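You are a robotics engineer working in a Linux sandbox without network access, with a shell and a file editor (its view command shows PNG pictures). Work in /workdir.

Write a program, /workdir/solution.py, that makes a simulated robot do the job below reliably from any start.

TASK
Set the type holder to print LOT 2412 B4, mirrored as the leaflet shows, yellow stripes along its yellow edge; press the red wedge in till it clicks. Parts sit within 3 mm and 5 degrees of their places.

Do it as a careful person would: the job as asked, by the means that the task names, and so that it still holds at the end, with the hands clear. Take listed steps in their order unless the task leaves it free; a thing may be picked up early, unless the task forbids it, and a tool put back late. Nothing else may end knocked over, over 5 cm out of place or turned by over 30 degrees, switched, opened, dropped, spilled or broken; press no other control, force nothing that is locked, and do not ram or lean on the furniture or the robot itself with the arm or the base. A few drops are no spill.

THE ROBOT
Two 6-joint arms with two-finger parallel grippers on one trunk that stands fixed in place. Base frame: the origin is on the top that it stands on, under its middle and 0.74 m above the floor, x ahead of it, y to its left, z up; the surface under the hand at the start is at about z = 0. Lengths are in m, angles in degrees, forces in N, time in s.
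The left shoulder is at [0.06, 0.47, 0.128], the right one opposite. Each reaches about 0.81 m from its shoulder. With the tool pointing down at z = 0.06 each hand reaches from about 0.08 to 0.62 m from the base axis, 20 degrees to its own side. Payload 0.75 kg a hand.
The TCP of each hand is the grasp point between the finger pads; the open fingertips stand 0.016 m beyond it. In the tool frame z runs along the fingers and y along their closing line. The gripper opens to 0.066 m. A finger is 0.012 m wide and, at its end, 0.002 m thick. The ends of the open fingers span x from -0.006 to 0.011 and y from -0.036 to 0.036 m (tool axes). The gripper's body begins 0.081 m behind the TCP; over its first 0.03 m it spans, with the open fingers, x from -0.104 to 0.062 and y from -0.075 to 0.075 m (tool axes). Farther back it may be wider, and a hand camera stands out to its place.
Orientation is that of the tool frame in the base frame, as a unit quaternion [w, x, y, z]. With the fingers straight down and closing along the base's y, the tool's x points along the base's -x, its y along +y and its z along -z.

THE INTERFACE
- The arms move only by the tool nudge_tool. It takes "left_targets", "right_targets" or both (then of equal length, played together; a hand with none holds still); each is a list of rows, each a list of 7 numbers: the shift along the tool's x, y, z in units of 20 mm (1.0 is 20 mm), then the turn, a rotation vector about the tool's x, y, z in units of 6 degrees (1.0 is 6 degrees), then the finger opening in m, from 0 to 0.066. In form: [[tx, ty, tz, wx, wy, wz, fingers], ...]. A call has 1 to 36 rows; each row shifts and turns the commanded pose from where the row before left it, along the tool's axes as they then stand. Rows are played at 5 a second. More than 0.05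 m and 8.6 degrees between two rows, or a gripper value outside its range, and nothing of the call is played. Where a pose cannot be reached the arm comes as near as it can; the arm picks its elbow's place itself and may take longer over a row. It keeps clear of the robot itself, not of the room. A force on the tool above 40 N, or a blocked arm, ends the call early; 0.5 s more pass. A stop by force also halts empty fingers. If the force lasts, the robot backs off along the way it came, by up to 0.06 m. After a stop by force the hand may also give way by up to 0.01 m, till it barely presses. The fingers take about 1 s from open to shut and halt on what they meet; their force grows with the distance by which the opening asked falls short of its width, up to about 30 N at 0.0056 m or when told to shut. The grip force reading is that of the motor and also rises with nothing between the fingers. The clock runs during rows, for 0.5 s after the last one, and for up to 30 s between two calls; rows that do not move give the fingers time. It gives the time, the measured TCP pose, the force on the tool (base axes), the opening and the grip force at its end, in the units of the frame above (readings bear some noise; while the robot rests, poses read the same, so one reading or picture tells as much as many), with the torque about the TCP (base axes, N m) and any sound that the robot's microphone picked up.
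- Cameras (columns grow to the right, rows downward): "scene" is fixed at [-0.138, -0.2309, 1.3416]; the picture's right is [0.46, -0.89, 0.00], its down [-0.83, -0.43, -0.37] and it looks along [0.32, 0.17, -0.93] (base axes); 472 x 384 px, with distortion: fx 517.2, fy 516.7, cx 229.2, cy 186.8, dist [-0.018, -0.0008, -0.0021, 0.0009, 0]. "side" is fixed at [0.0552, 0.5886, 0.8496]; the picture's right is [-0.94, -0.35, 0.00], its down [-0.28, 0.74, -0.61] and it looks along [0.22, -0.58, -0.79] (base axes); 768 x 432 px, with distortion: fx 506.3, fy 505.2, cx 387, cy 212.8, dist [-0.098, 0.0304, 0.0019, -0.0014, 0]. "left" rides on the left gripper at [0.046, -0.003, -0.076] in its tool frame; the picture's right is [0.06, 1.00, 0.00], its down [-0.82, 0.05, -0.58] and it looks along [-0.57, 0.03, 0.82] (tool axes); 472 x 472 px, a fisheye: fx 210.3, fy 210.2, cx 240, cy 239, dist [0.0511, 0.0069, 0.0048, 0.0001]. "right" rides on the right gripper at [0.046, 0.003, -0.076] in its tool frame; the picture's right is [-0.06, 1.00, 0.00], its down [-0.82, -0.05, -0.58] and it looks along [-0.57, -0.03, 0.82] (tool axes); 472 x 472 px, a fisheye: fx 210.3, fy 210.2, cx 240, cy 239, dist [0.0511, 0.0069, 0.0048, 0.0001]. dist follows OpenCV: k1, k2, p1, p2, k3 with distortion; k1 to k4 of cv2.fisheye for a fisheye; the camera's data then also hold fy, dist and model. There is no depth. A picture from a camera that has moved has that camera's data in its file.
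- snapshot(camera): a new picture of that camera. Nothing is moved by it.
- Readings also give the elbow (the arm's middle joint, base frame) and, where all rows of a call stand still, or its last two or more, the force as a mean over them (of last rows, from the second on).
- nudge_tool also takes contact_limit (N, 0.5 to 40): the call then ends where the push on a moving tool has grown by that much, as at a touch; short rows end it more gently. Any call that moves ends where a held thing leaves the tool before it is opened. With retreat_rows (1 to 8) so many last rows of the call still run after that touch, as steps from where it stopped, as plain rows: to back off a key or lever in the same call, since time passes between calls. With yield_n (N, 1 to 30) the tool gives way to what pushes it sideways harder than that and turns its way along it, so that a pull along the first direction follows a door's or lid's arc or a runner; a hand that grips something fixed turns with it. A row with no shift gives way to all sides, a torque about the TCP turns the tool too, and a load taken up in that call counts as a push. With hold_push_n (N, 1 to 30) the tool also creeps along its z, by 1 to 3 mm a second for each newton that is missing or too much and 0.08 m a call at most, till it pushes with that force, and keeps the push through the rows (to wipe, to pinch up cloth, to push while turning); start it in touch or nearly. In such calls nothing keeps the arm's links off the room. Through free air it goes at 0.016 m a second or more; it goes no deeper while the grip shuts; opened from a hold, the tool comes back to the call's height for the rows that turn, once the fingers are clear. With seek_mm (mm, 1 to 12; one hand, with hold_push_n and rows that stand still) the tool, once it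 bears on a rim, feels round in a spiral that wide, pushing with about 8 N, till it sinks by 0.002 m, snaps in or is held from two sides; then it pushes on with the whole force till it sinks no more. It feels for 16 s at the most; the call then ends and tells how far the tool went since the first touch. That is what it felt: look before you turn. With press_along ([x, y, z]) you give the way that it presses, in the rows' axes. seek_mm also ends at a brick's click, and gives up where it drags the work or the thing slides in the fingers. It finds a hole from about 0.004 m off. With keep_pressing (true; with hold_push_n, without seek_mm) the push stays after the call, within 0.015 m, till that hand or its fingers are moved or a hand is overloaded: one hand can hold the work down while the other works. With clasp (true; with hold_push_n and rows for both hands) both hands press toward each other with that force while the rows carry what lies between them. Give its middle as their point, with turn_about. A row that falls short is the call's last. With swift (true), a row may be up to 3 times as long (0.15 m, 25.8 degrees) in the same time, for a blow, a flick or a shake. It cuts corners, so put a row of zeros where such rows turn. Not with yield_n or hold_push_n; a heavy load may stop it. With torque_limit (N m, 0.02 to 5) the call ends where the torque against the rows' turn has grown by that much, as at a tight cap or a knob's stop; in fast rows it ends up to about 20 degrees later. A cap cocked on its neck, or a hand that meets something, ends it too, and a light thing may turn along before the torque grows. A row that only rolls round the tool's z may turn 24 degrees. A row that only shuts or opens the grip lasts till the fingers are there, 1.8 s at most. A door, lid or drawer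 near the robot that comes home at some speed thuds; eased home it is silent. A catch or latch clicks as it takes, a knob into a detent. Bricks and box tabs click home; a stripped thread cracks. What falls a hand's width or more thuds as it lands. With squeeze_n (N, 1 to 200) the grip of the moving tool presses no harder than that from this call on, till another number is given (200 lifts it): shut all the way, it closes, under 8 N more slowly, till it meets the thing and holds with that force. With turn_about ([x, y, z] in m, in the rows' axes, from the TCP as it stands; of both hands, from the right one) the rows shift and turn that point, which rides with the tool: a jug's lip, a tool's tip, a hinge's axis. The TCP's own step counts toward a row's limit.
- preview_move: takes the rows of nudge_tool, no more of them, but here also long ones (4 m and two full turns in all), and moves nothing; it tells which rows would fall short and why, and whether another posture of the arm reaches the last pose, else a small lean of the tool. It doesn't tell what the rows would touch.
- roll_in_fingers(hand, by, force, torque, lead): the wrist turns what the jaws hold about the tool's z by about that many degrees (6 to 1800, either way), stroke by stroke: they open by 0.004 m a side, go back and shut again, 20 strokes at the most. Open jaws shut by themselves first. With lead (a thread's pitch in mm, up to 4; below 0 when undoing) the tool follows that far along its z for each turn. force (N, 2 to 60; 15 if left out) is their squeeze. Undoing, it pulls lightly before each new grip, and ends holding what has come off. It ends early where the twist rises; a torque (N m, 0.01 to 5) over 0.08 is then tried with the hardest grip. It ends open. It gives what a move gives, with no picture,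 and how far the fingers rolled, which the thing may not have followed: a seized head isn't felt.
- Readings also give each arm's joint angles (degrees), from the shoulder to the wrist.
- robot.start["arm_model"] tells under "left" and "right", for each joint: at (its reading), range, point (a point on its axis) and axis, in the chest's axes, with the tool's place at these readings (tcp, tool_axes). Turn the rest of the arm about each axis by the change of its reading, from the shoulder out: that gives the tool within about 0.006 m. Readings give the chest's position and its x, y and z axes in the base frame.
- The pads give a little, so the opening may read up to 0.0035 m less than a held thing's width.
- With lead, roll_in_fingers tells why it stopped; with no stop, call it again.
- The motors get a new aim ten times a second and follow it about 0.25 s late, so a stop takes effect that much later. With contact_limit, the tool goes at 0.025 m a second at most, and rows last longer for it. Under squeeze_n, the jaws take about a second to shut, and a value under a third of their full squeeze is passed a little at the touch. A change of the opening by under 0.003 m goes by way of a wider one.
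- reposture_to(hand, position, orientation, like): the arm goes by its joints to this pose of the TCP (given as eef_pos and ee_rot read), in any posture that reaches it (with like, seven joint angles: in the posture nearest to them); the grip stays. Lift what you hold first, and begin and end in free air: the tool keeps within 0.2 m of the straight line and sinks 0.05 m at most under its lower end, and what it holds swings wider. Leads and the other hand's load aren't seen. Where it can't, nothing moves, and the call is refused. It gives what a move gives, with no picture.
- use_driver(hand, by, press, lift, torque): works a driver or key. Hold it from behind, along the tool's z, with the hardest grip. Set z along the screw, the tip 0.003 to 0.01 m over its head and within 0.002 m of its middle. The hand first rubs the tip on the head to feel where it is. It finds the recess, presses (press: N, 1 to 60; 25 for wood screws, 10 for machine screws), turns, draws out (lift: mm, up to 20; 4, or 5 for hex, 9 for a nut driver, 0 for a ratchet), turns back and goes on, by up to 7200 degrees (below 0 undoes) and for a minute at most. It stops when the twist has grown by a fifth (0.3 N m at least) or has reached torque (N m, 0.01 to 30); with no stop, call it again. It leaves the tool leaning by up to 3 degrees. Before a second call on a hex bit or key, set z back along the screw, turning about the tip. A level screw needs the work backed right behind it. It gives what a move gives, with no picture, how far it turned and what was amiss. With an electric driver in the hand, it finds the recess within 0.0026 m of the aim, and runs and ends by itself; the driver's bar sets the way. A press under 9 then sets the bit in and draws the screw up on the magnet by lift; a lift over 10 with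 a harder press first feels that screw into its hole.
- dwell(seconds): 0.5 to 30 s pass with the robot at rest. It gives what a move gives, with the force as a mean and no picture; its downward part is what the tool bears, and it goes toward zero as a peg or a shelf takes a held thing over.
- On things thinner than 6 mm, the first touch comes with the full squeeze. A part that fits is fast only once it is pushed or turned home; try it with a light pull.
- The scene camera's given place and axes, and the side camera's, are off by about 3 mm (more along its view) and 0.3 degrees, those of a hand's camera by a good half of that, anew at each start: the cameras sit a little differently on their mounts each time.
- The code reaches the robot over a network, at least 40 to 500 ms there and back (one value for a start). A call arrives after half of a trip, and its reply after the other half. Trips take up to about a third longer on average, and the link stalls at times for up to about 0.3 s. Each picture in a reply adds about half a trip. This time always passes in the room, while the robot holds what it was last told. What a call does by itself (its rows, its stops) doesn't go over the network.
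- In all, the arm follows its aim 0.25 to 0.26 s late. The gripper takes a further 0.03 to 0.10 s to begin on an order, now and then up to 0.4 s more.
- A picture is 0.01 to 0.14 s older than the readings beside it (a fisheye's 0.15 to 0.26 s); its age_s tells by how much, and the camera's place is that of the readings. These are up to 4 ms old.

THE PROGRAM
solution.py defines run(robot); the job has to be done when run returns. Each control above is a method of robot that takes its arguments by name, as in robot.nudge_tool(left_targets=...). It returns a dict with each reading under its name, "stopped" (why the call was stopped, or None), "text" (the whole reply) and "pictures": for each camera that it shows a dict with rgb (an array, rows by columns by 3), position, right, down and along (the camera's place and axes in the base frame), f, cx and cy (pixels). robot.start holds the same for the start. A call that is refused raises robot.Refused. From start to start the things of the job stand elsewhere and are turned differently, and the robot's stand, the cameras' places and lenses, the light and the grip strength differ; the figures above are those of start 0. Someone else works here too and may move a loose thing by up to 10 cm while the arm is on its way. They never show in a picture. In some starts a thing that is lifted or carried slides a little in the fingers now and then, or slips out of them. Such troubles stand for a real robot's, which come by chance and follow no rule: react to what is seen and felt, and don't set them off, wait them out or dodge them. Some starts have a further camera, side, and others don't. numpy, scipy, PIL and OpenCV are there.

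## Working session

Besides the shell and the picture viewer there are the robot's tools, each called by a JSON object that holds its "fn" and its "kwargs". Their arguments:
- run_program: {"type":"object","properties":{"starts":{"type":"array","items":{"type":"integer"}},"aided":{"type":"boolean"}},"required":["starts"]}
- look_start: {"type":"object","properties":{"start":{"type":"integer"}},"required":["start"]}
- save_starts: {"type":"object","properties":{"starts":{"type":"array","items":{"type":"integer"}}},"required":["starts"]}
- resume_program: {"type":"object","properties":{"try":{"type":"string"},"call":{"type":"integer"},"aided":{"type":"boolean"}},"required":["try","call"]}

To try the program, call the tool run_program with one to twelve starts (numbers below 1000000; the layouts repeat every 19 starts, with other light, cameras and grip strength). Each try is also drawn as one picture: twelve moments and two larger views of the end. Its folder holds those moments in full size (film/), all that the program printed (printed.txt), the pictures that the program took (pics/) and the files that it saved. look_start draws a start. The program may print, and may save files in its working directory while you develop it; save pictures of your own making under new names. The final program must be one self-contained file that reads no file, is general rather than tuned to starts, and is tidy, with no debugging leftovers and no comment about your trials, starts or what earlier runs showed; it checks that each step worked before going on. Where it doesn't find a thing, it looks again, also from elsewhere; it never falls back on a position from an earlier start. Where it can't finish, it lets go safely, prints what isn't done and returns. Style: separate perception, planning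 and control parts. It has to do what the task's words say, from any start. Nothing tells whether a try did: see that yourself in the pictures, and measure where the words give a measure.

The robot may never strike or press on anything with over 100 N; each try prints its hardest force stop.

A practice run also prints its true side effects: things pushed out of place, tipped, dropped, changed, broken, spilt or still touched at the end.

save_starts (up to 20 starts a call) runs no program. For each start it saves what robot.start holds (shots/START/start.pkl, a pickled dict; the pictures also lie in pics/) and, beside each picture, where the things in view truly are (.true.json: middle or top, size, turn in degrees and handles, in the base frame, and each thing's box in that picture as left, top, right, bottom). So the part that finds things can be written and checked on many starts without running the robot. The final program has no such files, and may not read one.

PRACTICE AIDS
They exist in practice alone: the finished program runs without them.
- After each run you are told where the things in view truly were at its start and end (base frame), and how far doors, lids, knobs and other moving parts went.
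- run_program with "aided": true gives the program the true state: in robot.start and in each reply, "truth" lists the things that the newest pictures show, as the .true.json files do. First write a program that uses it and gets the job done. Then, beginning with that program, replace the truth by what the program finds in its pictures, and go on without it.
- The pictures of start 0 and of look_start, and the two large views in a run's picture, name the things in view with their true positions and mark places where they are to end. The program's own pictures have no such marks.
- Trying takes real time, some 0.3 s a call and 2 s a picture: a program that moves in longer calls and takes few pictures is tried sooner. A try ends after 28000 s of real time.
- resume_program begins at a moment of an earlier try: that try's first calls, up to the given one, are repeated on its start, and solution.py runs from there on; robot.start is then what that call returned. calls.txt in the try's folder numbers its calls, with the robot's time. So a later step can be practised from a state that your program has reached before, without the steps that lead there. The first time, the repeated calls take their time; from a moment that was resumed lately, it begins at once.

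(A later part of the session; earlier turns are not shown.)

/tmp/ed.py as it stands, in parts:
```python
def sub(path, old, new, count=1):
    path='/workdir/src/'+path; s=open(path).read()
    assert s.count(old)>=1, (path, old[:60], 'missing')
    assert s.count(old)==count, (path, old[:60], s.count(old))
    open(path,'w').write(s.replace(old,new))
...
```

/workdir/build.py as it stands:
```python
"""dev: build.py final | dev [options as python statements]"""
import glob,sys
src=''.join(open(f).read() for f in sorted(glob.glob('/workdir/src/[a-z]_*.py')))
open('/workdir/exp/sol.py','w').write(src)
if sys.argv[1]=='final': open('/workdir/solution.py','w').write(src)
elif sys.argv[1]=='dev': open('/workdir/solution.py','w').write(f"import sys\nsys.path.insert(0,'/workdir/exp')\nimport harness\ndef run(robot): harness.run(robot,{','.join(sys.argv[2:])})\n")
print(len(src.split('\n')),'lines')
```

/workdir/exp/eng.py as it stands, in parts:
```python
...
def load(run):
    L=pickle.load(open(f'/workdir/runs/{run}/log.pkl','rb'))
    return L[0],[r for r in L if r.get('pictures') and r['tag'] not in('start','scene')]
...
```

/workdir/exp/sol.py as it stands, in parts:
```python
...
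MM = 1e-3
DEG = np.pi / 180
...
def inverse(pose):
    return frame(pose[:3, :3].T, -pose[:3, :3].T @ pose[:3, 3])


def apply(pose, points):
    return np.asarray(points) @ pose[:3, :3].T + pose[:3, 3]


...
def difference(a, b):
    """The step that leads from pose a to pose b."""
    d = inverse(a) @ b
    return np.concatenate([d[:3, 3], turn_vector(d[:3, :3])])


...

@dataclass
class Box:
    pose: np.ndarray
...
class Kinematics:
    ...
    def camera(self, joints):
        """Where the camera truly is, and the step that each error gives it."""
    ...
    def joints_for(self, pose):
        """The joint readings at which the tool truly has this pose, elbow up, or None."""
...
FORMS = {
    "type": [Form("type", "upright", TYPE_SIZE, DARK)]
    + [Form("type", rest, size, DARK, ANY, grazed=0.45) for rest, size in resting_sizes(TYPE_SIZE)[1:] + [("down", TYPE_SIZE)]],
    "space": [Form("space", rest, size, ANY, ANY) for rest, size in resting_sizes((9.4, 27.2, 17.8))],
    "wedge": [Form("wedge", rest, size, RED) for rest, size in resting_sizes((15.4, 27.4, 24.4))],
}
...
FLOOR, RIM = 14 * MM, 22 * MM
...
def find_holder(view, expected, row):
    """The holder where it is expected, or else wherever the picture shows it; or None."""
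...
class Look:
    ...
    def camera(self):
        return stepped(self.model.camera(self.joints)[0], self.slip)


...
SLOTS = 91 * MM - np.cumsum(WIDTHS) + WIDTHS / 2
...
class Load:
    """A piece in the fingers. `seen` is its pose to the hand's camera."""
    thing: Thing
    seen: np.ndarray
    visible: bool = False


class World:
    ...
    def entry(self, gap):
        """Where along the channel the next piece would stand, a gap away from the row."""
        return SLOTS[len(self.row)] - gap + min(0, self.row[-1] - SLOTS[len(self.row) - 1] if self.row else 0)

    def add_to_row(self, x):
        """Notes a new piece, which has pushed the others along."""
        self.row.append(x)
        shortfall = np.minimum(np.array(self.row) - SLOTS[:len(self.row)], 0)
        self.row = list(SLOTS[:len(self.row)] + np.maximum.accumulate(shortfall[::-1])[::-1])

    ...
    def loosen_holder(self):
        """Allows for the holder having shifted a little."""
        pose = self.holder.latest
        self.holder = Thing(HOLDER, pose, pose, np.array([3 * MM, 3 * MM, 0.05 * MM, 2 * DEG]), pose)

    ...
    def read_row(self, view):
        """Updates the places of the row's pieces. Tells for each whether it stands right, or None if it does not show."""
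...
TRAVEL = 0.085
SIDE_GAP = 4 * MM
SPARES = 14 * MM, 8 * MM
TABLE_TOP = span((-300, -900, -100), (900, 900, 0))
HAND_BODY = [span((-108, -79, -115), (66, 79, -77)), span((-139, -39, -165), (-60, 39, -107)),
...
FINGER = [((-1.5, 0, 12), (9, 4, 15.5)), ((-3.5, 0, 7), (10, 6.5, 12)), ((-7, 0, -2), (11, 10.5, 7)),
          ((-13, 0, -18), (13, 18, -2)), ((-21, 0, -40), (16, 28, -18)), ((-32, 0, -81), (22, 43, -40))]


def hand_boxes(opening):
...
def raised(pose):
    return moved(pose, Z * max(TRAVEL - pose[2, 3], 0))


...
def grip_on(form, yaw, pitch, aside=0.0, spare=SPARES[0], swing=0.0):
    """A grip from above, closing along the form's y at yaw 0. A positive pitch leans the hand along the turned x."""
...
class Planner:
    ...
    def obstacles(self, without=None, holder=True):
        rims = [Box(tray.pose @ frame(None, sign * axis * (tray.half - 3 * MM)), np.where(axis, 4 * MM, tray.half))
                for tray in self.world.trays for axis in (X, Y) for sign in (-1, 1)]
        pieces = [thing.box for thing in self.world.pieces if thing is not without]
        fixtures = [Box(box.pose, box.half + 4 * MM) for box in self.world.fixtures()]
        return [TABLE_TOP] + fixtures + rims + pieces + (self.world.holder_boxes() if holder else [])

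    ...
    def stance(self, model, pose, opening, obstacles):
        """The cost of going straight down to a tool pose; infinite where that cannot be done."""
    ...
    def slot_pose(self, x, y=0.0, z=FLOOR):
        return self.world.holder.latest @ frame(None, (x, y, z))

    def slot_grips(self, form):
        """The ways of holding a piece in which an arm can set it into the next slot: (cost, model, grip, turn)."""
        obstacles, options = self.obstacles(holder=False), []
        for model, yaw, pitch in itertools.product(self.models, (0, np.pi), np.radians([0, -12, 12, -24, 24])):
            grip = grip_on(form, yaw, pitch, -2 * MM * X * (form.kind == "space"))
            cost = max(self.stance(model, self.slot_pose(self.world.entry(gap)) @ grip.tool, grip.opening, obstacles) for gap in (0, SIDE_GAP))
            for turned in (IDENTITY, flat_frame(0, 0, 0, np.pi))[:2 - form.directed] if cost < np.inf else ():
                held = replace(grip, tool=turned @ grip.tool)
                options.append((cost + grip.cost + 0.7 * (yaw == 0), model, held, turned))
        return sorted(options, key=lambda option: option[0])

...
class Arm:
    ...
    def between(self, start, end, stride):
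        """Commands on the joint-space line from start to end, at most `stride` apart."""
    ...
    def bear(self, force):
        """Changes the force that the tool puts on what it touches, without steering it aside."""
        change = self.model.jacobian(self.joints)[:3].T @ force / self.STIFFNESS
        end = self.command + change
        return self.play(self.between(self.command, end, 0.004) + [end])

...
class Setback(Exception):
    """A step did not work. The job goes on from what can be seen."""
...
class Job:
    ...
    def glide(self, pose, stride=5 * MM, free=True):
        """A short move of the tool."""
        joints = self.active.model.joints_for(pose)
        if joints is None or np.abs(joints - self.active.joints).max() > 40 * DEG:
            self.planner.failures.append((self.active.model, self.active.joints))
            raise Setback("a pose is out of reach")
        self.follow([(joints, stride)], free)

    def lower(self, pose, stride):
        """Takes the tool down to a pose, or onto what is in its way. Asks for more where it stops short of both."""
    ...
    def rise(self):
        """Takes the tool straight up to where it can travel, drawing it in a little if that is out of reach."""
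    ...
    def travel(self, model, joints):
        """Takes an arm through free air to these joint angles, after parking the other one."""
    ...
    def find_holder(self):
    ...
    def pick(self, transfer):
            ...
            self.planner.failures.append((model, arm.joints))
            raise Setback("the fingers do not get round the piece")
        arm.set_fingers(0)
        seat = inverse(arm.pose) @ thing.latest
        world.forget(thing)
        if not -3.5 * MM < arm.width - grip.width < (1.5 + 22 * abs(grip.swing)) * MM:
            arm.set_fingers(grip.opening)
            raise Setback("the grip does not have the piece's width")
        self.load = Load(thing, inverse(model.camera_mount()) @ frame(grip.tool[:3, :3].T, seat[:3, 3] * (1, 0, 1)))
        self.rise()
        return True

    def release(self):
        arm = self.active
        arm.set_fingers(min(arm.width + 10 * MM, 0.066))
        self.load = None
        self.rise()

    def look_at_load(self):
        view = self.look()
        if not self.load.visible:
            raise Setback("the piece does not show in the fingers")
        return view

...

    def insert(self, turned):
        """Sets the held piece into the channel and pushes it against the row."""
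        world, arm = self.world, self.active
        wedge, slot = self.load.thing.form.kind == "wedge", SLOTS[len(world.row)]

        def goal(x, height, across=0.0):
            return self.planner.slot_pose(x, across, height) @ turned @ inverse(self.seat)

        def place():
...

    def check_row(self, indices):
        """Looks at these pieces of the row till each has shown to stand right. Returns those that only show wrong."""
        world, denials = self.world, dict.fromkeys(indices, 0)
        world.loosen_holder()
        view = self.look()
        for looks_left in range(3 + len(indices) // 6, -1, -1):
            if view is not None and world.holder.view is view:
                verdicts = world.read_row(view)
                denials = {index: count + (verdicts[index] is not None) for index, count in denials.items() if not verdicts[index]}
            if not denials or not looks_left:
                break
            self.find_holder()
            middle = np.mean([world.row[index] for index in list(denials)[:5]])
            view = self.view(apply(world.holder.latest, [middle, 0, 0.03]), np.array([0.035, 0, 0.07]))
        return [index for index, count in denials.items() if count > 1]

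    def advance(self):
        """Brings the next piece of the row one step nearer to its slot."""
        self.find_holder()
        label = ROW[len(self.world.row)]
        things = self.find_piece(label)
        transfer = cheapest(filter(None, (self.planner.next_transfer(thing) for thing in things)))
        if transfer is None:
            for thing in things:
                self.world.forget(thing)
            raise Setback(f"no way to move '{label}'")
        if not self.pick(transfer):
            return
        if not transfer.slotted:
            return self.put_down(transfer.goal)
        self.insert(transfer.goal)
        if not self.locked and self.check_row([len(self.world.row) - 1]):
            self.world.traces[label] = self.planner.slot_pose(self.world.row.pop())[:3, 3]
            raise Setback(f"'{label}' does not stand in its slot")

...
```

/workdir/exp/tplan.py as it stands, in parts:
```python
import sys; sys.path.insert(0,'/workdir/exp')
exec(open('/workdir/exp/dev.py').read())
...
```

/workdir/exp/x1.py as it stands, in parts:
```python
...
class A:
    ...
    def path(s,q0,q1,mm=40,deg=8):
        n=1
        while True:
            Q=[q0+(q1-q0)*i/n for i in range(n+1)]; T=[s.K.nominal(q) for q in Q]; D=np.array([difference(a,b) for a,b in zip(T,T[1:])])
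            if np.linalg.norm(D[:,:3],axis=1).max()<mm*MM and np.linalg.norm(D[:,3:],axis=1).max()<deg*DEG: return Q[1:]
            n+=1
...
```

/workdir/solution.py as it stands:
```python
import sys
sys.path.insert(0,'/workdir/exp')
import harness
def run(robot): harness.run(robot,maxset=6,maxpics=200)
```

```bash
cd /workdir && cat > exp/e20.py <<'EOF'
import sys; sys.path.insert(0,'/workdir/exp')
from ed import *
sub('h_plan.py','''          ((-13, 0, -18), (13, 18, -2)), ((-21, 0, -40), (16, 28, -18)), ((-32, 0, -81), (22, 43, -40))]
''','''          ((-13, 0, -18), (13, 18, -2)), ((-21, 0, -40), (16, 28, -18)), ((-32, 0, -81), (22, 43, -40))]
FLANKS = np.vstack([np.linspace((-1, 0, 15.5), (-10.5, 0, -2), 18), np.linspace((8.5, 0, 15.5), (11.5, 0, -2), 18)]) * MM
''')
sub('h_plan.py','''@dataclass
class Transfer:''','''def slot_grip(form, yaw, pitch):
    """A grip that is set back from the face that the piece turns to the row, so that the fingers keep off its neighbour."""
    x, _, z = apply(grip_on(form, yaw, pitch).tool, FLANKS).T
    overhang = x[z < 22 * MM].max() - form.size[0] / 2
    back = np.clip(overhang + 1 * MM, 0, form.size[0] / 4)
    grip = grip_on(form, yaw, pitch, -back * X)
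    return replace(grip, cost=grip.cost + max(overhang - back, 0) / (2 * MM) + 0.7 * (yaw == 0))


@dataclass
class Transfer:''')
sub('h_plan.py','''            grip = grip_on(form, yaw, pitch, -2 * MM * X * (form.kind == "space"))
''','''            grip = slot_grip(form, yaw, pitch)
''')
sub('h_plan.py','''                held = replace(grip, tool=turned @ grip.tool)
                options.append((cost + grip.cost + 0.7 * (yaw == 0), model, held, turned))
''','''                options.append((cost + grip.cost, model, replace(grip, tool=turned @ grip.tool), turned))
''')
sub('g_world.py','''    """A piece in the fingers. `seen` is its pose to the hand's camera."""
    thing: Thing
    seen: np.ndarray
    visible: bool = False
''','''    """A piece in the fingers. `seen` is its pose to the hand's camera, `goal` that of its transfer."""
    thing: Thing
    seen: np.ndarray
    goal: np.ndarray
    visible: bool = False
''')
sub('j_job.py','''seat[:3, 3] * (1, 0, 1)))
''','''seat[:3, 3] * (1, 0, 1)), transfer.goal)
''')
between('j_job.py','    def insert(self, turned):','    def check_row(self','''    # setting a piece into the holder

    @property
    def place(self):
        """Where the foot of the held piece is in the holder."""
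        return apply(inverse(self.world.holder.latest), (self.active.pose @ self.seat)[:3, 3])

    def at_slot(self, x, height, across=0.0):
        """The tool pose that has the foot of the held piece at this place in the holder."""
        return self.planner.slot_pose(x, across, height) @ self.load.goal @ inverse(self.seat)

    def look_at_slot(self, afresh=True):
        """Looks at the held piece and the holder. Returns whether the holder is still about where it was."""
        world = self.world
        if afresh:
            world.loosen_holder()
        before, view = world.holder.latest, self.look_at_load()
        if world.holder.view is not view:
            world.holder.misses += 1
        world.read_row(view)
        return world.holder.misses == 0 and np.abs(difference(before, world.holder.latest) / np.repeat([6 * MM, 6 * DEG], 3)).max() < 1

    def enter_channel(self, x, free=True):
        """Lowers the held piece between the channel's walls, feeling across them if it lands on one. Returns whether it did."""
        self.glide(self.at_slot(x, RIM + 1.5 * MM), 1.5 * MM, free)
        self.lower(self.at_slot(x, RIM - 5 * MM), 2 * MM)
        if self.place[2] > ENTERED:
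            if not self.look_at_slot() or self.place[2] > RIM + 3.5 * MM:
                return False
            for across in -np.sign(self.place[1]) * np.array([1.2, 2.4, 3.6, 4.8, 0, -1.6, -3.2, -4.8]) * MM:
                if self.place[2] > ENTERED:
                    self.glide(self.at_slot(x, RIM - 5 * MM, across), 1 * MM, False)
        if self.place[2] > ENTERED:
            return False
        self.glide(self.at_slot(x, FLOOR + 0.8 * MM, self.place[1]), 2.5 * MM, False)
        return True

    def set_piece(self, slot):
        """From over the rim, sets the held piece into the channel and pushes it against the row. Returns whether it is there."""
        if not self.look_at_slot(afresh=False) or not self.enter_channel(self.world.entry(SIDE_GAP)):
            return False
        self.lower(self.at_slot(slot + 0.3 * MM, FLOOR + 0.8 * MM, self.place[1]), 1.5 * MM)
        if not self.look_at_slot():
            return False
        x, y, z = self.place
        if z > FLOOR + 3 * MM:
            self.lower(self.at_slot(x - 1.2 * MM, FLOOR + 0.8 * MM, y), 1.5 * MM)
        return self.place[2] < ENTERED and abs(y) < 2.5 * MM

    def set_wedge(self, slot):
        """From over the rim, closes up the row with the held wedge and presses that down. Returns whether it has clicked."""
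        arm = self.active
        self.glide(self.at_slot(slot - 0.5 * MM, RIM + 4 * MM), 1.5 * MM, False)
        if self.look_at_slot() and self.enter_channel(slot - 0.8 * MM, False):
            for force in 8, 12, 16, 20, 24:
                if not self.locked:
                    arm.bear(0.8 * (arm.force * (0.5, 0.5, 1) - Z * force))
        for _ in range(2):
            if arm.force[2] > 6:
                arm.bear(0.8 * (arm.force * (0.5, 0.5, 1) - Z * 2))
        return self.locked

    def insert(self):
        """Takes the held piece to the next slot, and leaves it there."""
        world, arm = self.world, self.active
        wedge, slot = self.load.thing.form.kind == "wedge", SLOTS[len(world.row)]
        for _ in range(5):
            self.find_holder()
            goal = self.at_slot(world.entry(SIDE_GAP), FLOOR)
            if self.planner.stance(arm.model, goal, arm.width + 8 * MM, self.planner.obstacles(holder=False)) == np.inf:
                break
            self.travel(arm.model, arm.model.joints_for(raised(goal)))
            if not self.look_at_slot():
                continue
            for height in 22, 14, 7:
                self.glide(self.at_slot(world.entry(SIDE_GAP), RIM + height * MM))
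            if self.set_wedge(slot) if wedge else self.set_piece(slot):
                world.add_to_row(slot if wedge else self.place[0])
                return self.release()
            x, y, z = self.place
            if not wedge and x > world.entry(SIDE_GAP / 2):
                self.glide(self.at_slot(world.entry(SIDE_GAP), z, y), 2 * MM, False)
            self.rise()
        raise Setback("the piece does not go into the holder")

    # the row

''')
sub('j_job.py','self.insert(transfer.goal)','self.insert()')
sub('h_plan.py','SIDE_GAP = 4 * MM\n','SIDE_GAP = 4 * MM\nENTERED = RIM - 2.3 * MM\n')
EOF
python3 exp/e20.py && python3 build.py dev maxset=8 maxpics=220 && python3 - <<'EOF'
import sys; sys.path.insert(0,'/workdir/exp')
import sol as S, numpy as np
for k in S.FORMS:
    f=S.FORMS[k][0]
    for yaw in 0,np.pi:
        print(k,round(yaw),[(p,round(S.apply(g.tool,S.PAD)[0]*1e3,1),round(g.cost,1)) for p in (0,-12,12,-24,24) for g in [S.slot_grip(f,yaw,p*S.DEG)]])
EOF
cat exp/sm.py; cat exp/tplan.py | head -40
```

```text
2187 lines
type 0 [(0, np.float64(-3.3), 0.7), (-12, np.float64(-1.0), 1.7), (12, np.float64(-3.9), np.float64(2.3)), (-24, np.float64(0.0), 2.7), (24, np.float64(-3.9), np.float64(5.2))]
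type 3 [(0, np.float64(0.0), 0.0), (-12, np.float64(-1.6), 1.0), (12, np.float64(0.0), 1.0), (-24, np.float64(-3.3), 2.0), (24, np.float64(0.0), 2.0)]
space 0 [(0, np.float64(-2.4), np.float64(2.5)), (-12, np.float64(-2.4), np.float64(2.1)), (12, np.float64(-2.4), np.float64(5.0)), (-24, np.float64(-2.4), 2.7), (24, np.float64(-2.3), np.float64(8.0))]
space 3 [(0, np.float64(-2.4), 0.0), (-12, np.float64(-2.4), np.float64(1.9)), (12, np.float64(-1.9), 1.0), (-24, np.float64(-2.4), np.float64(3.8)), (24, np.float64(-2.3), 2.0)]
wedge 0 [(0, np.float64(-1.7), 0.7), (-12, np.float64(-0.1), 1.7), (12, np.float64(-3.1), 1.7), (-24, np.float64(0.0), 2.7), (24, np.float64(-3.8), np.float64(2.9))]
wedge 3 [(0, np.float64(0.0), 0.0), (-12, np.float64(-0.6), 1.0), (12, np.float64(0.0), 1.0), (-24, np.float64(-1.7), 2.0), (24, np.float64(0.0), 2.0)]
# one-paragraph summary of traces
import sys,re,glob
for pat in sys.argv[1:]:
  for run in sorted(glob.glob(f'/workdir/runs/{pat}*')):
    out=[]; looks=0; errs=[]; fmax=0
    for l in open(run+'/trace.txt'):
        m=re.match(r'\[(\d+) (\d+)s\] (.*)',l.rstrip())
        if not m: continue
        n,t,b=m.groups()
        if b.startswith('look#'):
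            looks+=1; k=b.split()[0][5:]
            if 'SLIDE' in b: out.append(f'SLIDE#{k}'+re.search(r'err(\[.*?\]) tilt (\S+)',b).expand(r'\1\2'))
            if 'H-missed' in b: out.append(f'Hmiss#{k}')
            if 'UNSEEN' in b: out.append(f'unseen#{k}')
            e=re.search(r' err\[(.*?)\]',b)
            if e: errs.append([float(x) for x in e.group(1).split()])
        elif b.startswith('surveyed'): out.append(f'survey {looks}'+re.search(r'missing (\[.*?\])',b).group(1)); looks=0
        elif b.startswith('pick'):
            w=b.split(); out.append(f"({looks}) {n}:{w[1]}{'L' if 'left' in b else 'R'}{re.search(r'lean (\d+)',b).group(1)}"+('' if 'slot' in b else '>put')); looks=0
        elif b.startswith('PRINT'): out.append(f'<{n} {b[6:]}>')
        elif b.startswith('TEXT'): out.append(f'<{n} {b[:70]}>') if 'snap' not in b else out.append('snap')
        elif b.lstrip().startswith('row') and 'X' in b.split()[1]: out.append('row:'+b.split()[1])
        f=re.search(r' F \[(.*?)\]',b)
        if f: fmax=max(fmax,sum(float(x)**2 for x in f.group(1).split())**.5)
    import numpy as np
    print(run.split('/')[-1],' '.join(out),f'Fmax {fmax:.0f}',*([np.percentile(errs,[5,50,95],0).T.round(1).tolist()] if errs else []),'\n')
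import sys; sys.path.insert(0,'/workdir/exp')
exec(open('/workdir/exp/dev.py').read())
LF=pickle.load(open('exp/leaflets.pkl','rb'))
def mk(form,T,lab=None):
    t=Thing(form,T,T,None,T)
    if lab in list(GLYPHS): t.reading=np.eye(11)[GLYPHS.index(lab)]
    return t
for i in map(int,sys.argv[1:]):
    s=pickle.load(open(f'shots/{i}/start.pkl','rb')); models=[Kinematics(s,h) for h in('left','right')]; w=World(s,models); w.unseen[:]=0; P=Planner(w,{m:(lambda st,m=m:(CALLS.append(1),Planner.clearance(m,st[-1],hand_boxes(.04),POLE+ARM_FEET)>.014)[1]) for m in models}); CALLS=[]
    for t in alltruth(i):
        T=tpose(t); l=label(t)
        if 'holder' in t['name']: w.holder=mk(HOLDER,T)
        elif 'case' in t['name']: w.trays.append(Box(moved(T,Z*.005),np.array([.1,.075,.005])))
        elif l: w.pieces.append(mk(FORMS['type'][1] if t['tilt'] else upright_form(l),T,l))
    out=[]; t0=time.time(); q={m:P.parking(m) for m in models}; worst=0
    for step in range(40):
        if len(w.row)==12: break
        l=ROW[len(w.row)]; t1=time.time(); tr=cheapest(filter(None,(P.next_transfer(t) for t in w.labelled(l)))); worst=max(worst,time.time()-t1)
        if tr is None: out.append(f'{l}:FAIL'); w.row.append(SLOTS[len(w.row)]); continue
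        m=tr.model; a=m.joints_for(raised(tr.grip.on(tr.thing.latest))); w.pieces.remove(tr.thing); G=P.slot_pose(w.entry(SIDE_GAP))@tr.goal if tr.slotted else tr.goal; b=m.joints_for(raised(G@tr.grip.tool))
        r1=P.route(m,q[m],a,hand_boxes(.04)); r2=P.route(m,a,b,hand_boxes(.028)+[tr.thing.form.box(inverse(tr.grip.tool))]); q[m]=b
        lean=np.arccos(-tr.grip.tool[2,2])/DEG
        out.append(f"{l}{'lr'[models.index(m)]}{lean:.0f}{"s%.0f"%(tr.grip.swing/DEG) if tr.grip.swing else ""}{'' if tr.slotted else '>'}c{tr.cost:.0f}"+''.join('!' if r is None else '~'*(len(r)-1) for r in(r1,r2)))
        if tr.slotted: w.row.append(SLOTS[len(w.row)])
        elif G[2,2]<.9: w.pieces.append(mk(FORMS['type'][0],flat_frame(*tr.thing.form.box(G).pose[:2,3],0,heading(G[:3,1])-np.pi/2),l))
        else: w.pieces.append(mk(tr.thing.form,G,l))
    print(i,f'{time.time()-t0:.0f}s worst {worst:.0f} calls {len(CALLS)}',' '.join(out),flush=True)
```

```bash
cd /workdir && timeout 500 python3 exp/tplan.py 1 4 7 13 15 2>&1 | tail; python3 build.py final
```

```text
1 7s worst 1 calls 28 Lr0>c0 Ll0c0 Ol0c0 Tl0c0~ spacel0c0 2l0c0 4r24c4~ 1l0c0 2r24>c2~~ 2l0c0 spacel0c0 Bl0c0~~ 4r12c1 wedger12c1
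4 5s worst 1 calls 9 Lr0c0 Ol12>c1 Or0c0 Tl0c0 spacel0c0 2r0c0 4r0c0~~ 1l12c2 2r0c1 spacel0c0 Bl12c1 4r12c1 wedger12c3
7 15s worst 3 calls 19 Lr0c0 Ol12c2 Tl12c1 spacer0c0 2r34>c3 2r0c0 4r12>c1 4l0c0 1l0c1 2r34>c6 2r0c0 spacel0c0~ Bl0c1 4r24c2 wedger12c1
13 5s worst 1 calls 78 Lr34>c4 Lr0c0 Ol0c2 Tl0c0 spacel0c0 2r0c0 4r0c0 1l0c0 2r0c0 spacer0c1 Bl0c1 4r0c0 wedger0c0
15 6s worst 1 calls 18 Lr0c0 Or24c4 Tl24c3 spacel24c2 2r0c0 4r0c1~~ 1r0c0 2r12>c1 2r0c0 spacel12c1~~ Bl0c2 4l24c2 wedger12c2
2187 lines
```

{"fn": "run_program", "kwargs": {"starts": [58,63]}}

```text
start 58: the program ran to its end; ended at 904 s after 451 calls; force stops 0; side effects: none; picture: runs/018_start58/film.png
truly, at the start (base frame, m): type holder middle [0.346, 0.077, 0.011], turned 98.0 degrees; letter l type middle [0.38, -0.178, 0.011], turned 156.0 degrees; letter o type middle [0.245, 0.494, 0.011], turned -166.0 degrees; letter t type middle [0.407, 0.384, 0.011], turned -139.0 degrees; brass space middle [0.208, 0.155, 0.009], turned -88.0 degrees; figure two type middle [0.128, -0.023, 0.011], turned -101.0 degrees; figure four type middle [0.338, -0.383, 0.011], turned 121.0 degrees; figure one type middle [0.05, 0.241, 0.011], turned 138.0 degrees; figure two type middle [0.011, -0.09, 0.011], turned -131.0 degrees; brass space middle [0.283, 0.244, 0.014], turned 70.0 degrees; letter b type middle [0.17, 0.047, 0.011], turned -13.0 degrees; figure four type middle [0.41, -0.07, 0.011], turned 73.0 degrees; lock wedge middle [0.046, -0.278, 0.013], turned 67.0 degrees; figure three type middle [0.231, -0.135, 0.016], turned -90.0 degrees; type case middle [0.262, -0.195, 0.005], turned -90.0 degrees; figure five type middle [0.231, -0.215, 0.016], turned -90.0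 degrees
truly, at the end (base frame, m): type holder middle [0.346, 0.077, 0.011], turned 98.0 degrees; letter l type middle [0.371, 0.164, 0.025], turned 98.0 degrees; letter o type middle [0.374, 0.149, 0.025], turned 98.0 degrees; letter t type middle [0.376, 0.133, 0.025], turned 98.0 degrees; brass space middle [0.377, 0.12, 0.023], turned -82.0 degrees; figure two type middle [0.379, 0.107, 0.025], turned 98.0 degrees; figure four type middle [0.393, 0.018, 0.025], turned 98.0 degrees; figure one type middle [0.384, 0.075, 0.025], turned 98.0 degrees; figure two type middle [0.386, 0.06, 0.025], turned 98.0 degrees; brass space middle [0.389, 0.047, 0.023], turned -82.0 degrees; letter b type middle [0.39, 0.034, 0.025], turned 98.0 degrees; figure four type middle [0.382, 0.091, 0.025], turned 98.0 degrees; lock wedge middle [0.395, 0.001, 0.027], turned -81.0 degrees; type case middle [0.273, 0.309, 0.005], turned -93.0 degrees; figure seven type middle [0.303, 0.288, 0.016], turned -93.0 degrees; figure eight type middle [0.239, 0.25, 0.016], turned -93.0 degrees
Trying again: the fingers do not get round the piece
Done: the row is set and the wedge has clicked.

start 63: the program ran to its end; ended at 6379 s after 3678 calls; force stops 0; side effects: none; picture: runs/018_start63/film.png
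truly, at the start (base frame, m): type holder middle [0.318, -0.057, 0.011], turned -103.0 degrees; letter l type middle [0.194, -0.411, 0.011], turned -23.0 degrees; letter o type middle [0.137, 0.027, 0.011], turned 103.0 degrees; letter t type middle [0.401, 0.359, 0.011], turned 114.0 degrees; brass space middle [0.418, 0.315, 0.009], turned -144.0 degrees; figure two type middle [0.136, -0.05, 0.011], turned 37.0 degrees; figure four type middle [0.183, -0.094, 0.011], turned -158.0 degrees; figure one type middle [0.118, 0.325, 0.011], turned -174.0 degrees; figure two type middle [0.369, -0.209, 0.011], turned -161.0 degrees; brass space middle [0.121, 0.117, 0.009], turned 140.0 degrees; letter b type middle [0.412, 0.13, 0.011], turned -72.0 degrees; figure four type middle [0.159, -0.324, 0.011], turned -176.0 degrees; lock wedge middle [0.278, -0.373, 0.018], turned -47.0 degrees; figure seven type middle [0.293, 0.195, 0.016], turned -90.0 degrees; figure eight type middle [0.231, 0.155, 0.016], turned -90.0 degrees; figure three type middle [0.231, -0.235, 0.016], turned -90.0 degrees
truly, at the end (base frame, m): type holder middle [0.319, -0.057, 0.011], turned -103.0 degrees; letter l type middle [0.263, -0.128, 0.025], turned -103.0 degrees; letter o type middle [0.267, -0.113, 0.025], turned -103.0 degrees; letter t type middle [0.27, -0.097, 0.025], turned -103.0 degrees; brass space middle [0.418, 0.315, 0.009], turned -144.0 degrees; figure two type middle [0.276, -0.074, 0.025], turned -103.0 degrees; figure four type middle [0.28, -0.059, 0.025], turned -103.0 degrees; figure one type middle [0.284, -0.043, 0.025], turned -103.0 degrees; figure two type middle [0.204, 0.004, 0.011], turned 30.0 degrees; brass space middle [0.291, -0.011, 0.019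], turned -88.0 degrees; letter b type middle [0.412, 0.13, 0.011], turned -72.0 degrees; figure four type middle [0.159, -0.324, 0.011], turned -176.0 degrees; lock wedge middle [0.278, -0.373, 0.018], turned -47.0 degrees; figure five type middle [0.231, -0.315, 0.016], turned -90.0 degrees; type case middle [0.262, -0.295, 0.005], turned -90.0 degrees; desk calendar middle [0.597, -0.48, 0.065], turned -105.0 degrees
Trying again: the piece does not go into the holder
Trying again: the piece does not go into the holder
Trying again: the piece does not go into the holder
Trying again: the piece does not go into the holder
Trying again: the piece does not go into the holder
Trying again: the piece does not go into the holder
Trying again: the piece does not go into the holder
Trying again: the piece does not go into the holder
Trying again: the piece does not go into the holder
Trying again: the piece does not go into the holder
Trying again: the piece does not go into the holder
Trying again: the piece does not go into the holder
Trying again: the piece does not go into the holder
Trying again: the piece does not go into the holder
Trying again: the piece does not go into the holder
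Trying again: the piece does not go into the holder
Trying again: the piece does not go into the holder
Trying again: the fingers do not get round the piece
Trying again: the piece does not go into the holder
Trying again: the piece does not go into the holder
Trying again: the piece does not go into the holder
Trying again: the piece does not go into the holder
Trying again: the piece does not go into the holder
Trying again: the piece does not go into the holder
Trying again: the piece does not go into the holder
Trying again: the piece does not go into the holder
Trying again: the piece does not go into the holder
Trying again: the piece does not go into the holder
Trying again: the piece does not go into the holder
Trying again: the piece does not go into the holder
Stopped: too many steps have failed
Not done: '2' is not set, 'space' is not set, 'B' is not set, '4' is not set, 'wedge' is not set, the wedge has not clicked
```

```bash
cd /workdir && ls runs/018_start63 && ls runs/018_start63/pics | wc -l && head -c 1500 runs/018_start63/calls.txt; grep -n "left the tool" runs/018_start63/calls.txt | head; cat exp/lk.py
```

```text
calls.txt
film
film.png
pics
printed.txt
solution.py
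1326
1 6.5 s nudge_tool
2 9.3 s nudge_tool
3 9.6 s snapshot
4 13.9 s nudge_tool
5 14.2 s snapshot
6 21.3 s nudge_tool
7 21.5 s snapshot
8 26.9 s nudge_tool
9 27.1 s snapshot
10 31.1 s nudge_tool
11 31.3 s snapshot
12 36.2 s nudge_tool
13 36.4 s snapshot
14 40.2 s nudge_tool
15 40.5 s snapshot
16 44.6 s nudge_tool
17 44.9 s snapshot
18 50.7 s nudge_tool
19 50.9 s snapshot
20 55.2 s nudge_tool
21 55.5 s snapshot
22 59.1 s nudge_tool
23 59.3 s snapshot
24 65.3 s nudge_tool
25 65.5 s snapshot
26 70.3 s nudge_tool
27 74.6 s nudge_tool
28 74.8 s snapshot
29 79.1 s nudge_tool
30 79.3 s snapshot
31 82.8 s nudge_tool
32 83.0 s snapshot
33 87.4 s nudge_tool
34 87.7 s snapshot
35 91.8 s nudge_tool
36 92.0 s snapshot
37 97.2 s nudge_tool
38 97.4 s snapshot
39 101.7 s nudge_tool
40 101.9 s snapshot
41 116.5 s preview_move
42 116.8 s preview_move
43 117.1 s preview_move
44 117.3 s preview_move
45 117.6 s preview_move
46 117.9 s preview_move
47 118.1 s preview_move
48 118.3 s preview_move
49 118.6 s preview_move
50 118.8 s preview_move
51 119.0 s preview_move
52 119.3 s preview_move
53 119.5 s preview_move
54 119.8 s preview_move
55 120.0 s preview_move
56 120.3 s preview_move
57 120.6 s preview_move
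58 120.9 s preview_move
59 126.3 s nudge_tool
60 128.4 s nudge_tool
61 128.7 s snapshot
62 129.6 s preview_move
63 131.1 s nudge_tool
64 132.7 s nudge_tool
65 134.0 s nudge_tool
66 134.3 s snapshot
67 135.2 s preview_move
68 136.3 s nudge_tool
69 138.7 s nudge_tool
70 143.1 s nudge_tool
71 143.3 s s# lk.py RUN:look ... : raw snapshots side by side (no replay needed)
import sys,pickle,cv2,numpy as np
sys.path.insert(0,'/workdir/exp')
def readlog(path):
    with open(path,'rb') as f:
        while True:
            try: yield pickle.load(f)
            except Exception: return
T=[];cache={}
for a in sys.argv[1:]:
    r,i=a.split(':')
    if r not in cache: cache={r:[e[2]['pictures'][e[1]['camera']]['rgb'] for e in readlog(f'/workdir/runs/{r}/log.pkl') if e[0]=='snapshot']}
    k=1.25 if len(sys.argv)>5 else 1.6
    im=cv2.resize(cache[r][int(i)-1][0:400,:,::-1],None,fx=k,fy=k,interpolation=cv2.INTER_CUBIC); cv2.putText(im,a,(3,20),0,.6,(0,255,0),2); T.append(im)
n=3 if len(T)>4 else 2
while len(T)%n: T.append(T[0]*0)
cv2.imwrite('/workdir/v/a.png',np.vstack([np.hstack(T[i:i+n]) for i in range(0,len(T),n)]))
```

View /workdir/runs/018_start63/film.png

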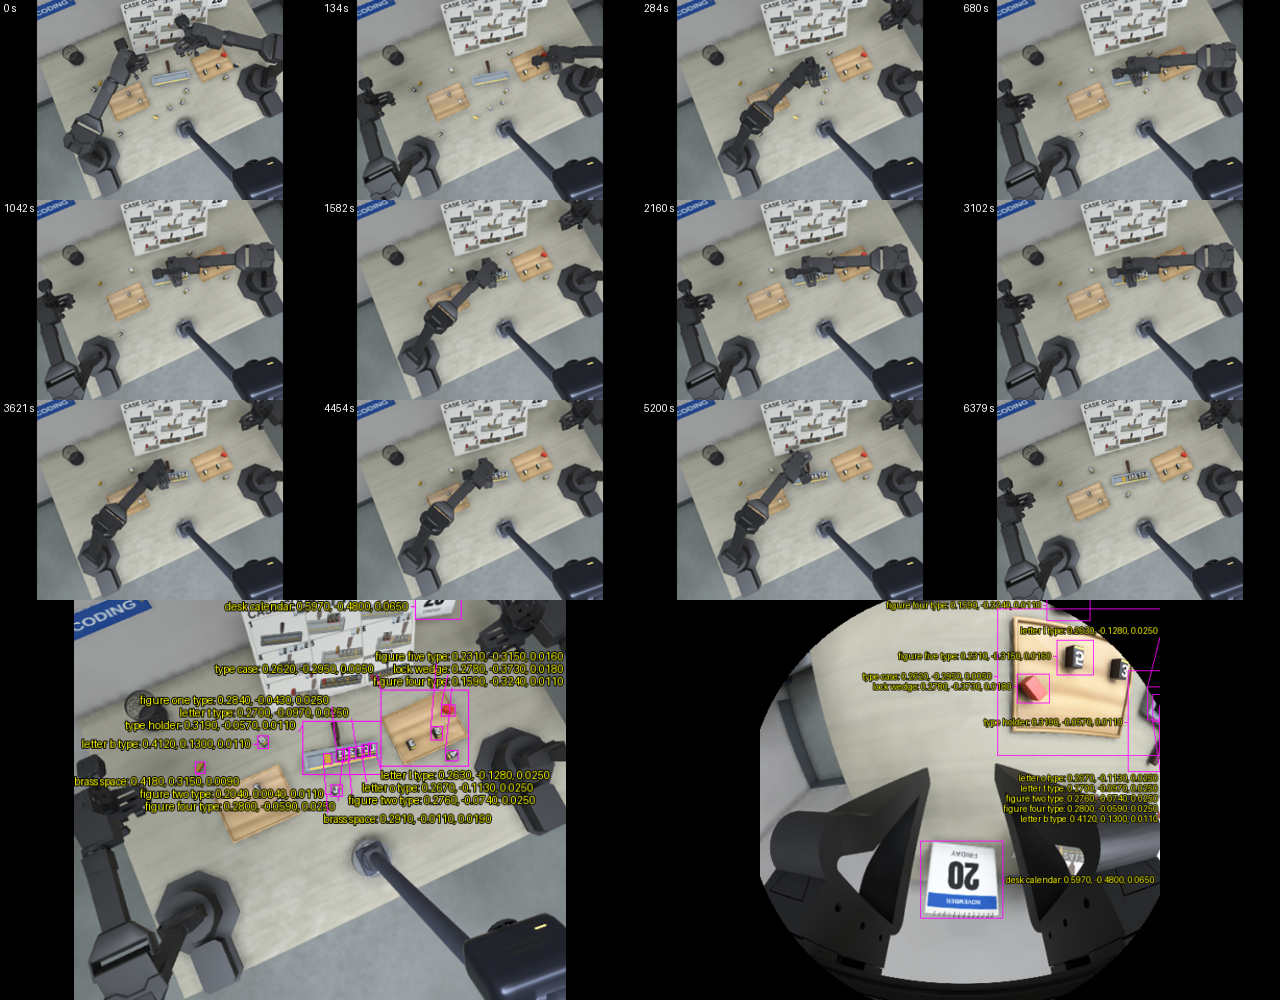

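```bash
cd /workdir; ls runs/018_start63/pics | grep png | head -70 | tr '\n' ' '; awk '$2>270 && $2<420' runs/018_start63/calls.txt | tr '\n' ';' | sed 's/nudge_tool/n/g;s/snapshot/SNAP/g'
```

```text
000_left.png 000_right.png 000_scene.png 000_side.png 004_left.png 007_left.png 010_left.png 013_left.png 015_left.png 018_left.png 020_left.png 023_left.png 026_left.png 028_left.png 031_left.png 034_left.png 038_right.png 040_right.png 043_right.png 045_right.png 048_right.png 051_right.png 053_right.png 076_right.png 082_right.png 088_right.png 095_right.png 098_right.png 1006_left.png 1010_left.png 1013_left.png 1026_left.png 1030_left.png 1034_left.png 103_right.png 1045_left.png 1049_left.png 1052_left.png 1064_left.png 106_right.png 1070_left.png 1074_right.png 1079_right.png 1083_right.png 1087_right.png 1090_right.png 1101_right.png 1105_right.png 1108_right.png 1119_right.png 111_right.png 1123_right.png 1126_right.png 1138_right.png 1142_right.png 1145_right.png 114_right.png 1156_right.png 1160_right.png 1163_right.png 1174_right.png 1180_right.png 1183_right.png 1187_right.png 118_right.png 1191_right.png 1196_right.png 1199_right.png 1210_right.png 1214_right.png 142 274.4 s n;143 274.6 s SNAP;144 277.9 s n;145 279.2 s n;146 280.5 s n;147 280.8 s SNAP;148 283.5 s n;149 285.5 s n;150 286.9 s n;151 288.9 s n;152 290.6 s n;153 292.2 s n;154 292.4 s SNAP;155 295.5 s n;156 297.6 s n;157 297.9 s SNAP;158 304.0 s n;159 306.2 s n;160 306.4 s SNAP;161 309.3 s n;162 310.8 s n;163 312.3 s n;164 312.6 s SNAP;165 314.6 s n;166 316.9 s n;167 321.3 s n;168 321.5 s SNAP;169 324.9 s n;170 326.4 s n;171 328.2 s n;172 328.4 s SNAP;173 331.5 s n;174 333.6 s n;175 335.1 s n;176 336.9 s n;177 337.1 s SNAP;178 339.8 s n;179 341.7 s n;180 341.9 s SNAP;181 349.2 s n;182 349.4 s SNAP;183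 356.4 s n;184 359.5 s n;185 359.8 s SNAP;186 362.0 s preview_move;187 362.2 s preview_move;188 370.5 s n;189 372.7 s n;190 372.9 s SNAP;191 374.1 s preview_move;192 375.8 s n;193 377.3 s n;194 378.7 s n;195 378.9 s SNAP;196 379.7 s preview_move;197 380.9 s n;198 383.2 s n;199 389.0 s n;200 389.3 s SNAP;201 392.6 s n;202 393.9 s n;203 395.4 s n;204 395.8 s SNAP;205 398.9 s n;206 400.9 s n;207 401.1 s SNAP;208 403.6 s n;209 405.2 s n;210 406.6 s n;211 408.2 s n;212 410.4 s n;213 411.7 s n;214 413.1 s n;215 414.8 s n;216 417.0 s n;217 418.3 s n;218 418.6 s SNAP;
```

```bash
cd /workdir && cat > exp/pp.py <<'EOF'
# pp.py RUN first last [step]: pictures of a run's pics folder (by snapshot ordinal) side by side
import sys,glob,cv2,numpy as np,os
run=sys.argv[1]; fs=sorted((f for f in glob.glob(f'/workdir/runs/{run}/pics/*.png') if not os.path.basename(f).startswith('000')),key=lambda f:int(os.path.basename(f).split('_')[0]))
calls=[l.split() for l in open(f'/workdir/runs/{run}/calls.txt') if 'snapshot' in l]
T=[]
for c in sys.argv[2:]:
    i=[k for k,x in enumerate(calls) if int(x[0])>=int(c)][0]
    im=cv2.imread(fs[i])[0:380,20:460].copy(); cv2.putText(im,f'{calls[i][0]} {calls[i][1]}s',(3,20),0,.6,(0,255,0),2); T.append(im)
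n=4 if len(T)>6 else 3
while len(T)%n: T.append(T[0]*0)
cv2.imwrite('/workdir/v/a.png',np.vstack([np.hstack(T[i:i+n]) for i in range(0,len(T),n)]))
EOF
python3 exp/pp.py 018_start63 143 147 154 157 160 164 168 172 177 180 182 185
```

```text
(no output)
```

View /workdir/v/a.png

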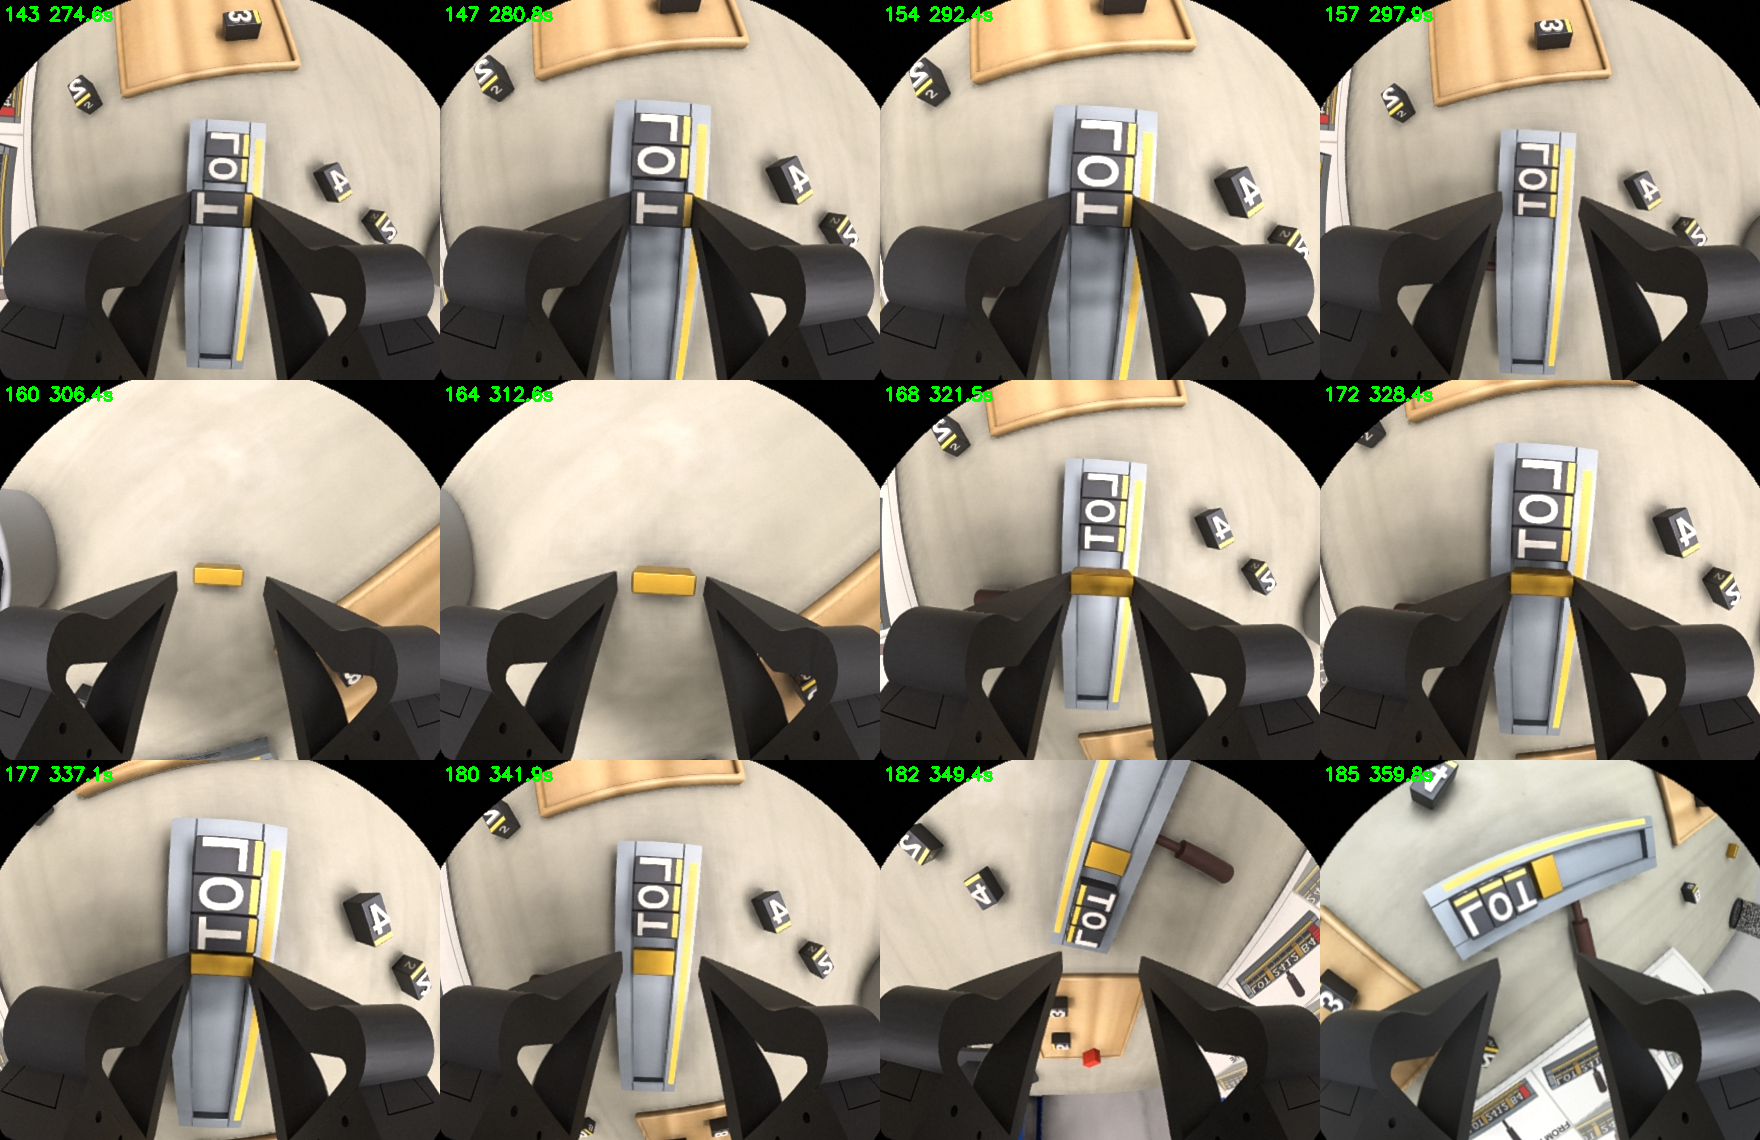

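```bash
cd /workdir && python3 build.py dev upto=4 maxset=3 maxpics=60 && cat exp/tr.py
```

```text
2187 lines
# tr.py RUN first last [pattern to drop]: trace lines between two call numbers
import sys,re
for l in open(f'/workdir/runs/{sys.argv[1]}/trace.txt'):
    m=re.match(r'\[(\d+) (\d+)s\] (.*)',l.rstrip())
    if m and int(sys.argv[2])<=int(m.group(1))<=int(sys.argv[3]) and not (len(sys.argv)>4 and re.search(sys.argv[4],l)):
        print(m.group(1),re.sub(r'\s+',' ',m.group(3)).replace('err(tool)','e').replace('glide ','')[:200])
```

{"fn": "run_program", "kwargs": {"starts": [63], "aided": true}}

```text
start 63: the program ran to its end; ended at 350 s after 182 calls; force stops 0; side effects: none; picture: runs/019_start63/film.png
truly, at the start (base frame, m): type holder middle [0.318, -0.057, 0.011], turned -103.0 degrees; letter l type middle [0.194, -0.411, 0.011], turned -23.0 degrees; letter o type middle [0.137, 0.027, 0.011], turned 103.0 degrees; letter t type middle [0.401, 0.359, 0.011], turned 114.0 degrees; brass space middle [0.418, 0.315, 0.009], turned -144.0 degrees; figure two type middle [0.136, -0.05, 0.011], turned 37.0 degrees; figure four type middle [0.183, -0.094, 0.011], turned -158.0 degrees; figure one type middle [0.118, 0.325, 0.011], turned -174.0 degrees; figure two type middle [0.369, -0.209, 0.011], turned -161.0 degrees; brass space middle [0.121, 0.117, 0.009], turned 140.0 degrees; letter b type middle [0.412, 0.13, 0.011], turned -72.0 degrees; figure four type middle [0.159, -0.324, 0.011], turned -176.0 degrees; lock wedge middle [0.278, -0.373, 0.018], turned -47.0 degrees; figure seven type middle [0.293, 0.195, 0.016], turned -90.0 degrees; figure eight type middle [0.231, 0.155, 0.016], turned -90.0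 degrees; figure three type middle [0.231, -0.235, 0.016], turned -90.0 degrees
truly, at the end (base frame, m): type holder middle [0.318, -0.057, 0.011], turned -103.0 degrees; letter l type middle [0.263, -0.129, 0.025], turned -103.0 degrees; letter o type middle [0.266, -0.113, 0.025], turned -103.0 degrees; letter t type middle [0.27, -0.098, 0.025], turned -103.0 degrees; brass space middle [0.418, 0.315, 0.009], turned -144.0 degrees; figure two type middle [0.136, -0.05, 0.011], turned 37.0 degrees; figure four type middle [0.183, -0.094, 0.011], turned -158.0 degrees; figure one type middle [0.118, 0.325, 0.011], turned -174.0 degrees; figure two type middle [0.369, -0.209, 0.011], turned -161.0 degrees; brass space middle [0.276, -0.073, 0.019], turned 46.0 degrees; letter b type middle [0.412, 0.13, 0.011], turned -72.0 degrees; figure four type middle [0.159, -0.324, 0.011], turned -176.0 degrees; lock wedge middle [0.278, -0.373, 0.018], turned -47.0 degrees; figure three type middle [0.231, -0.235, 0.016], turned -90.0 degrees; type case middle [0.262, -0.295, 0.005], turned -90.0 degrees; figure five type middle [0.231, -0.315, 0.016], turned -90.0 degrees
[182] STOP upto
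[182] end real 405s cpu 74s pics 49
```

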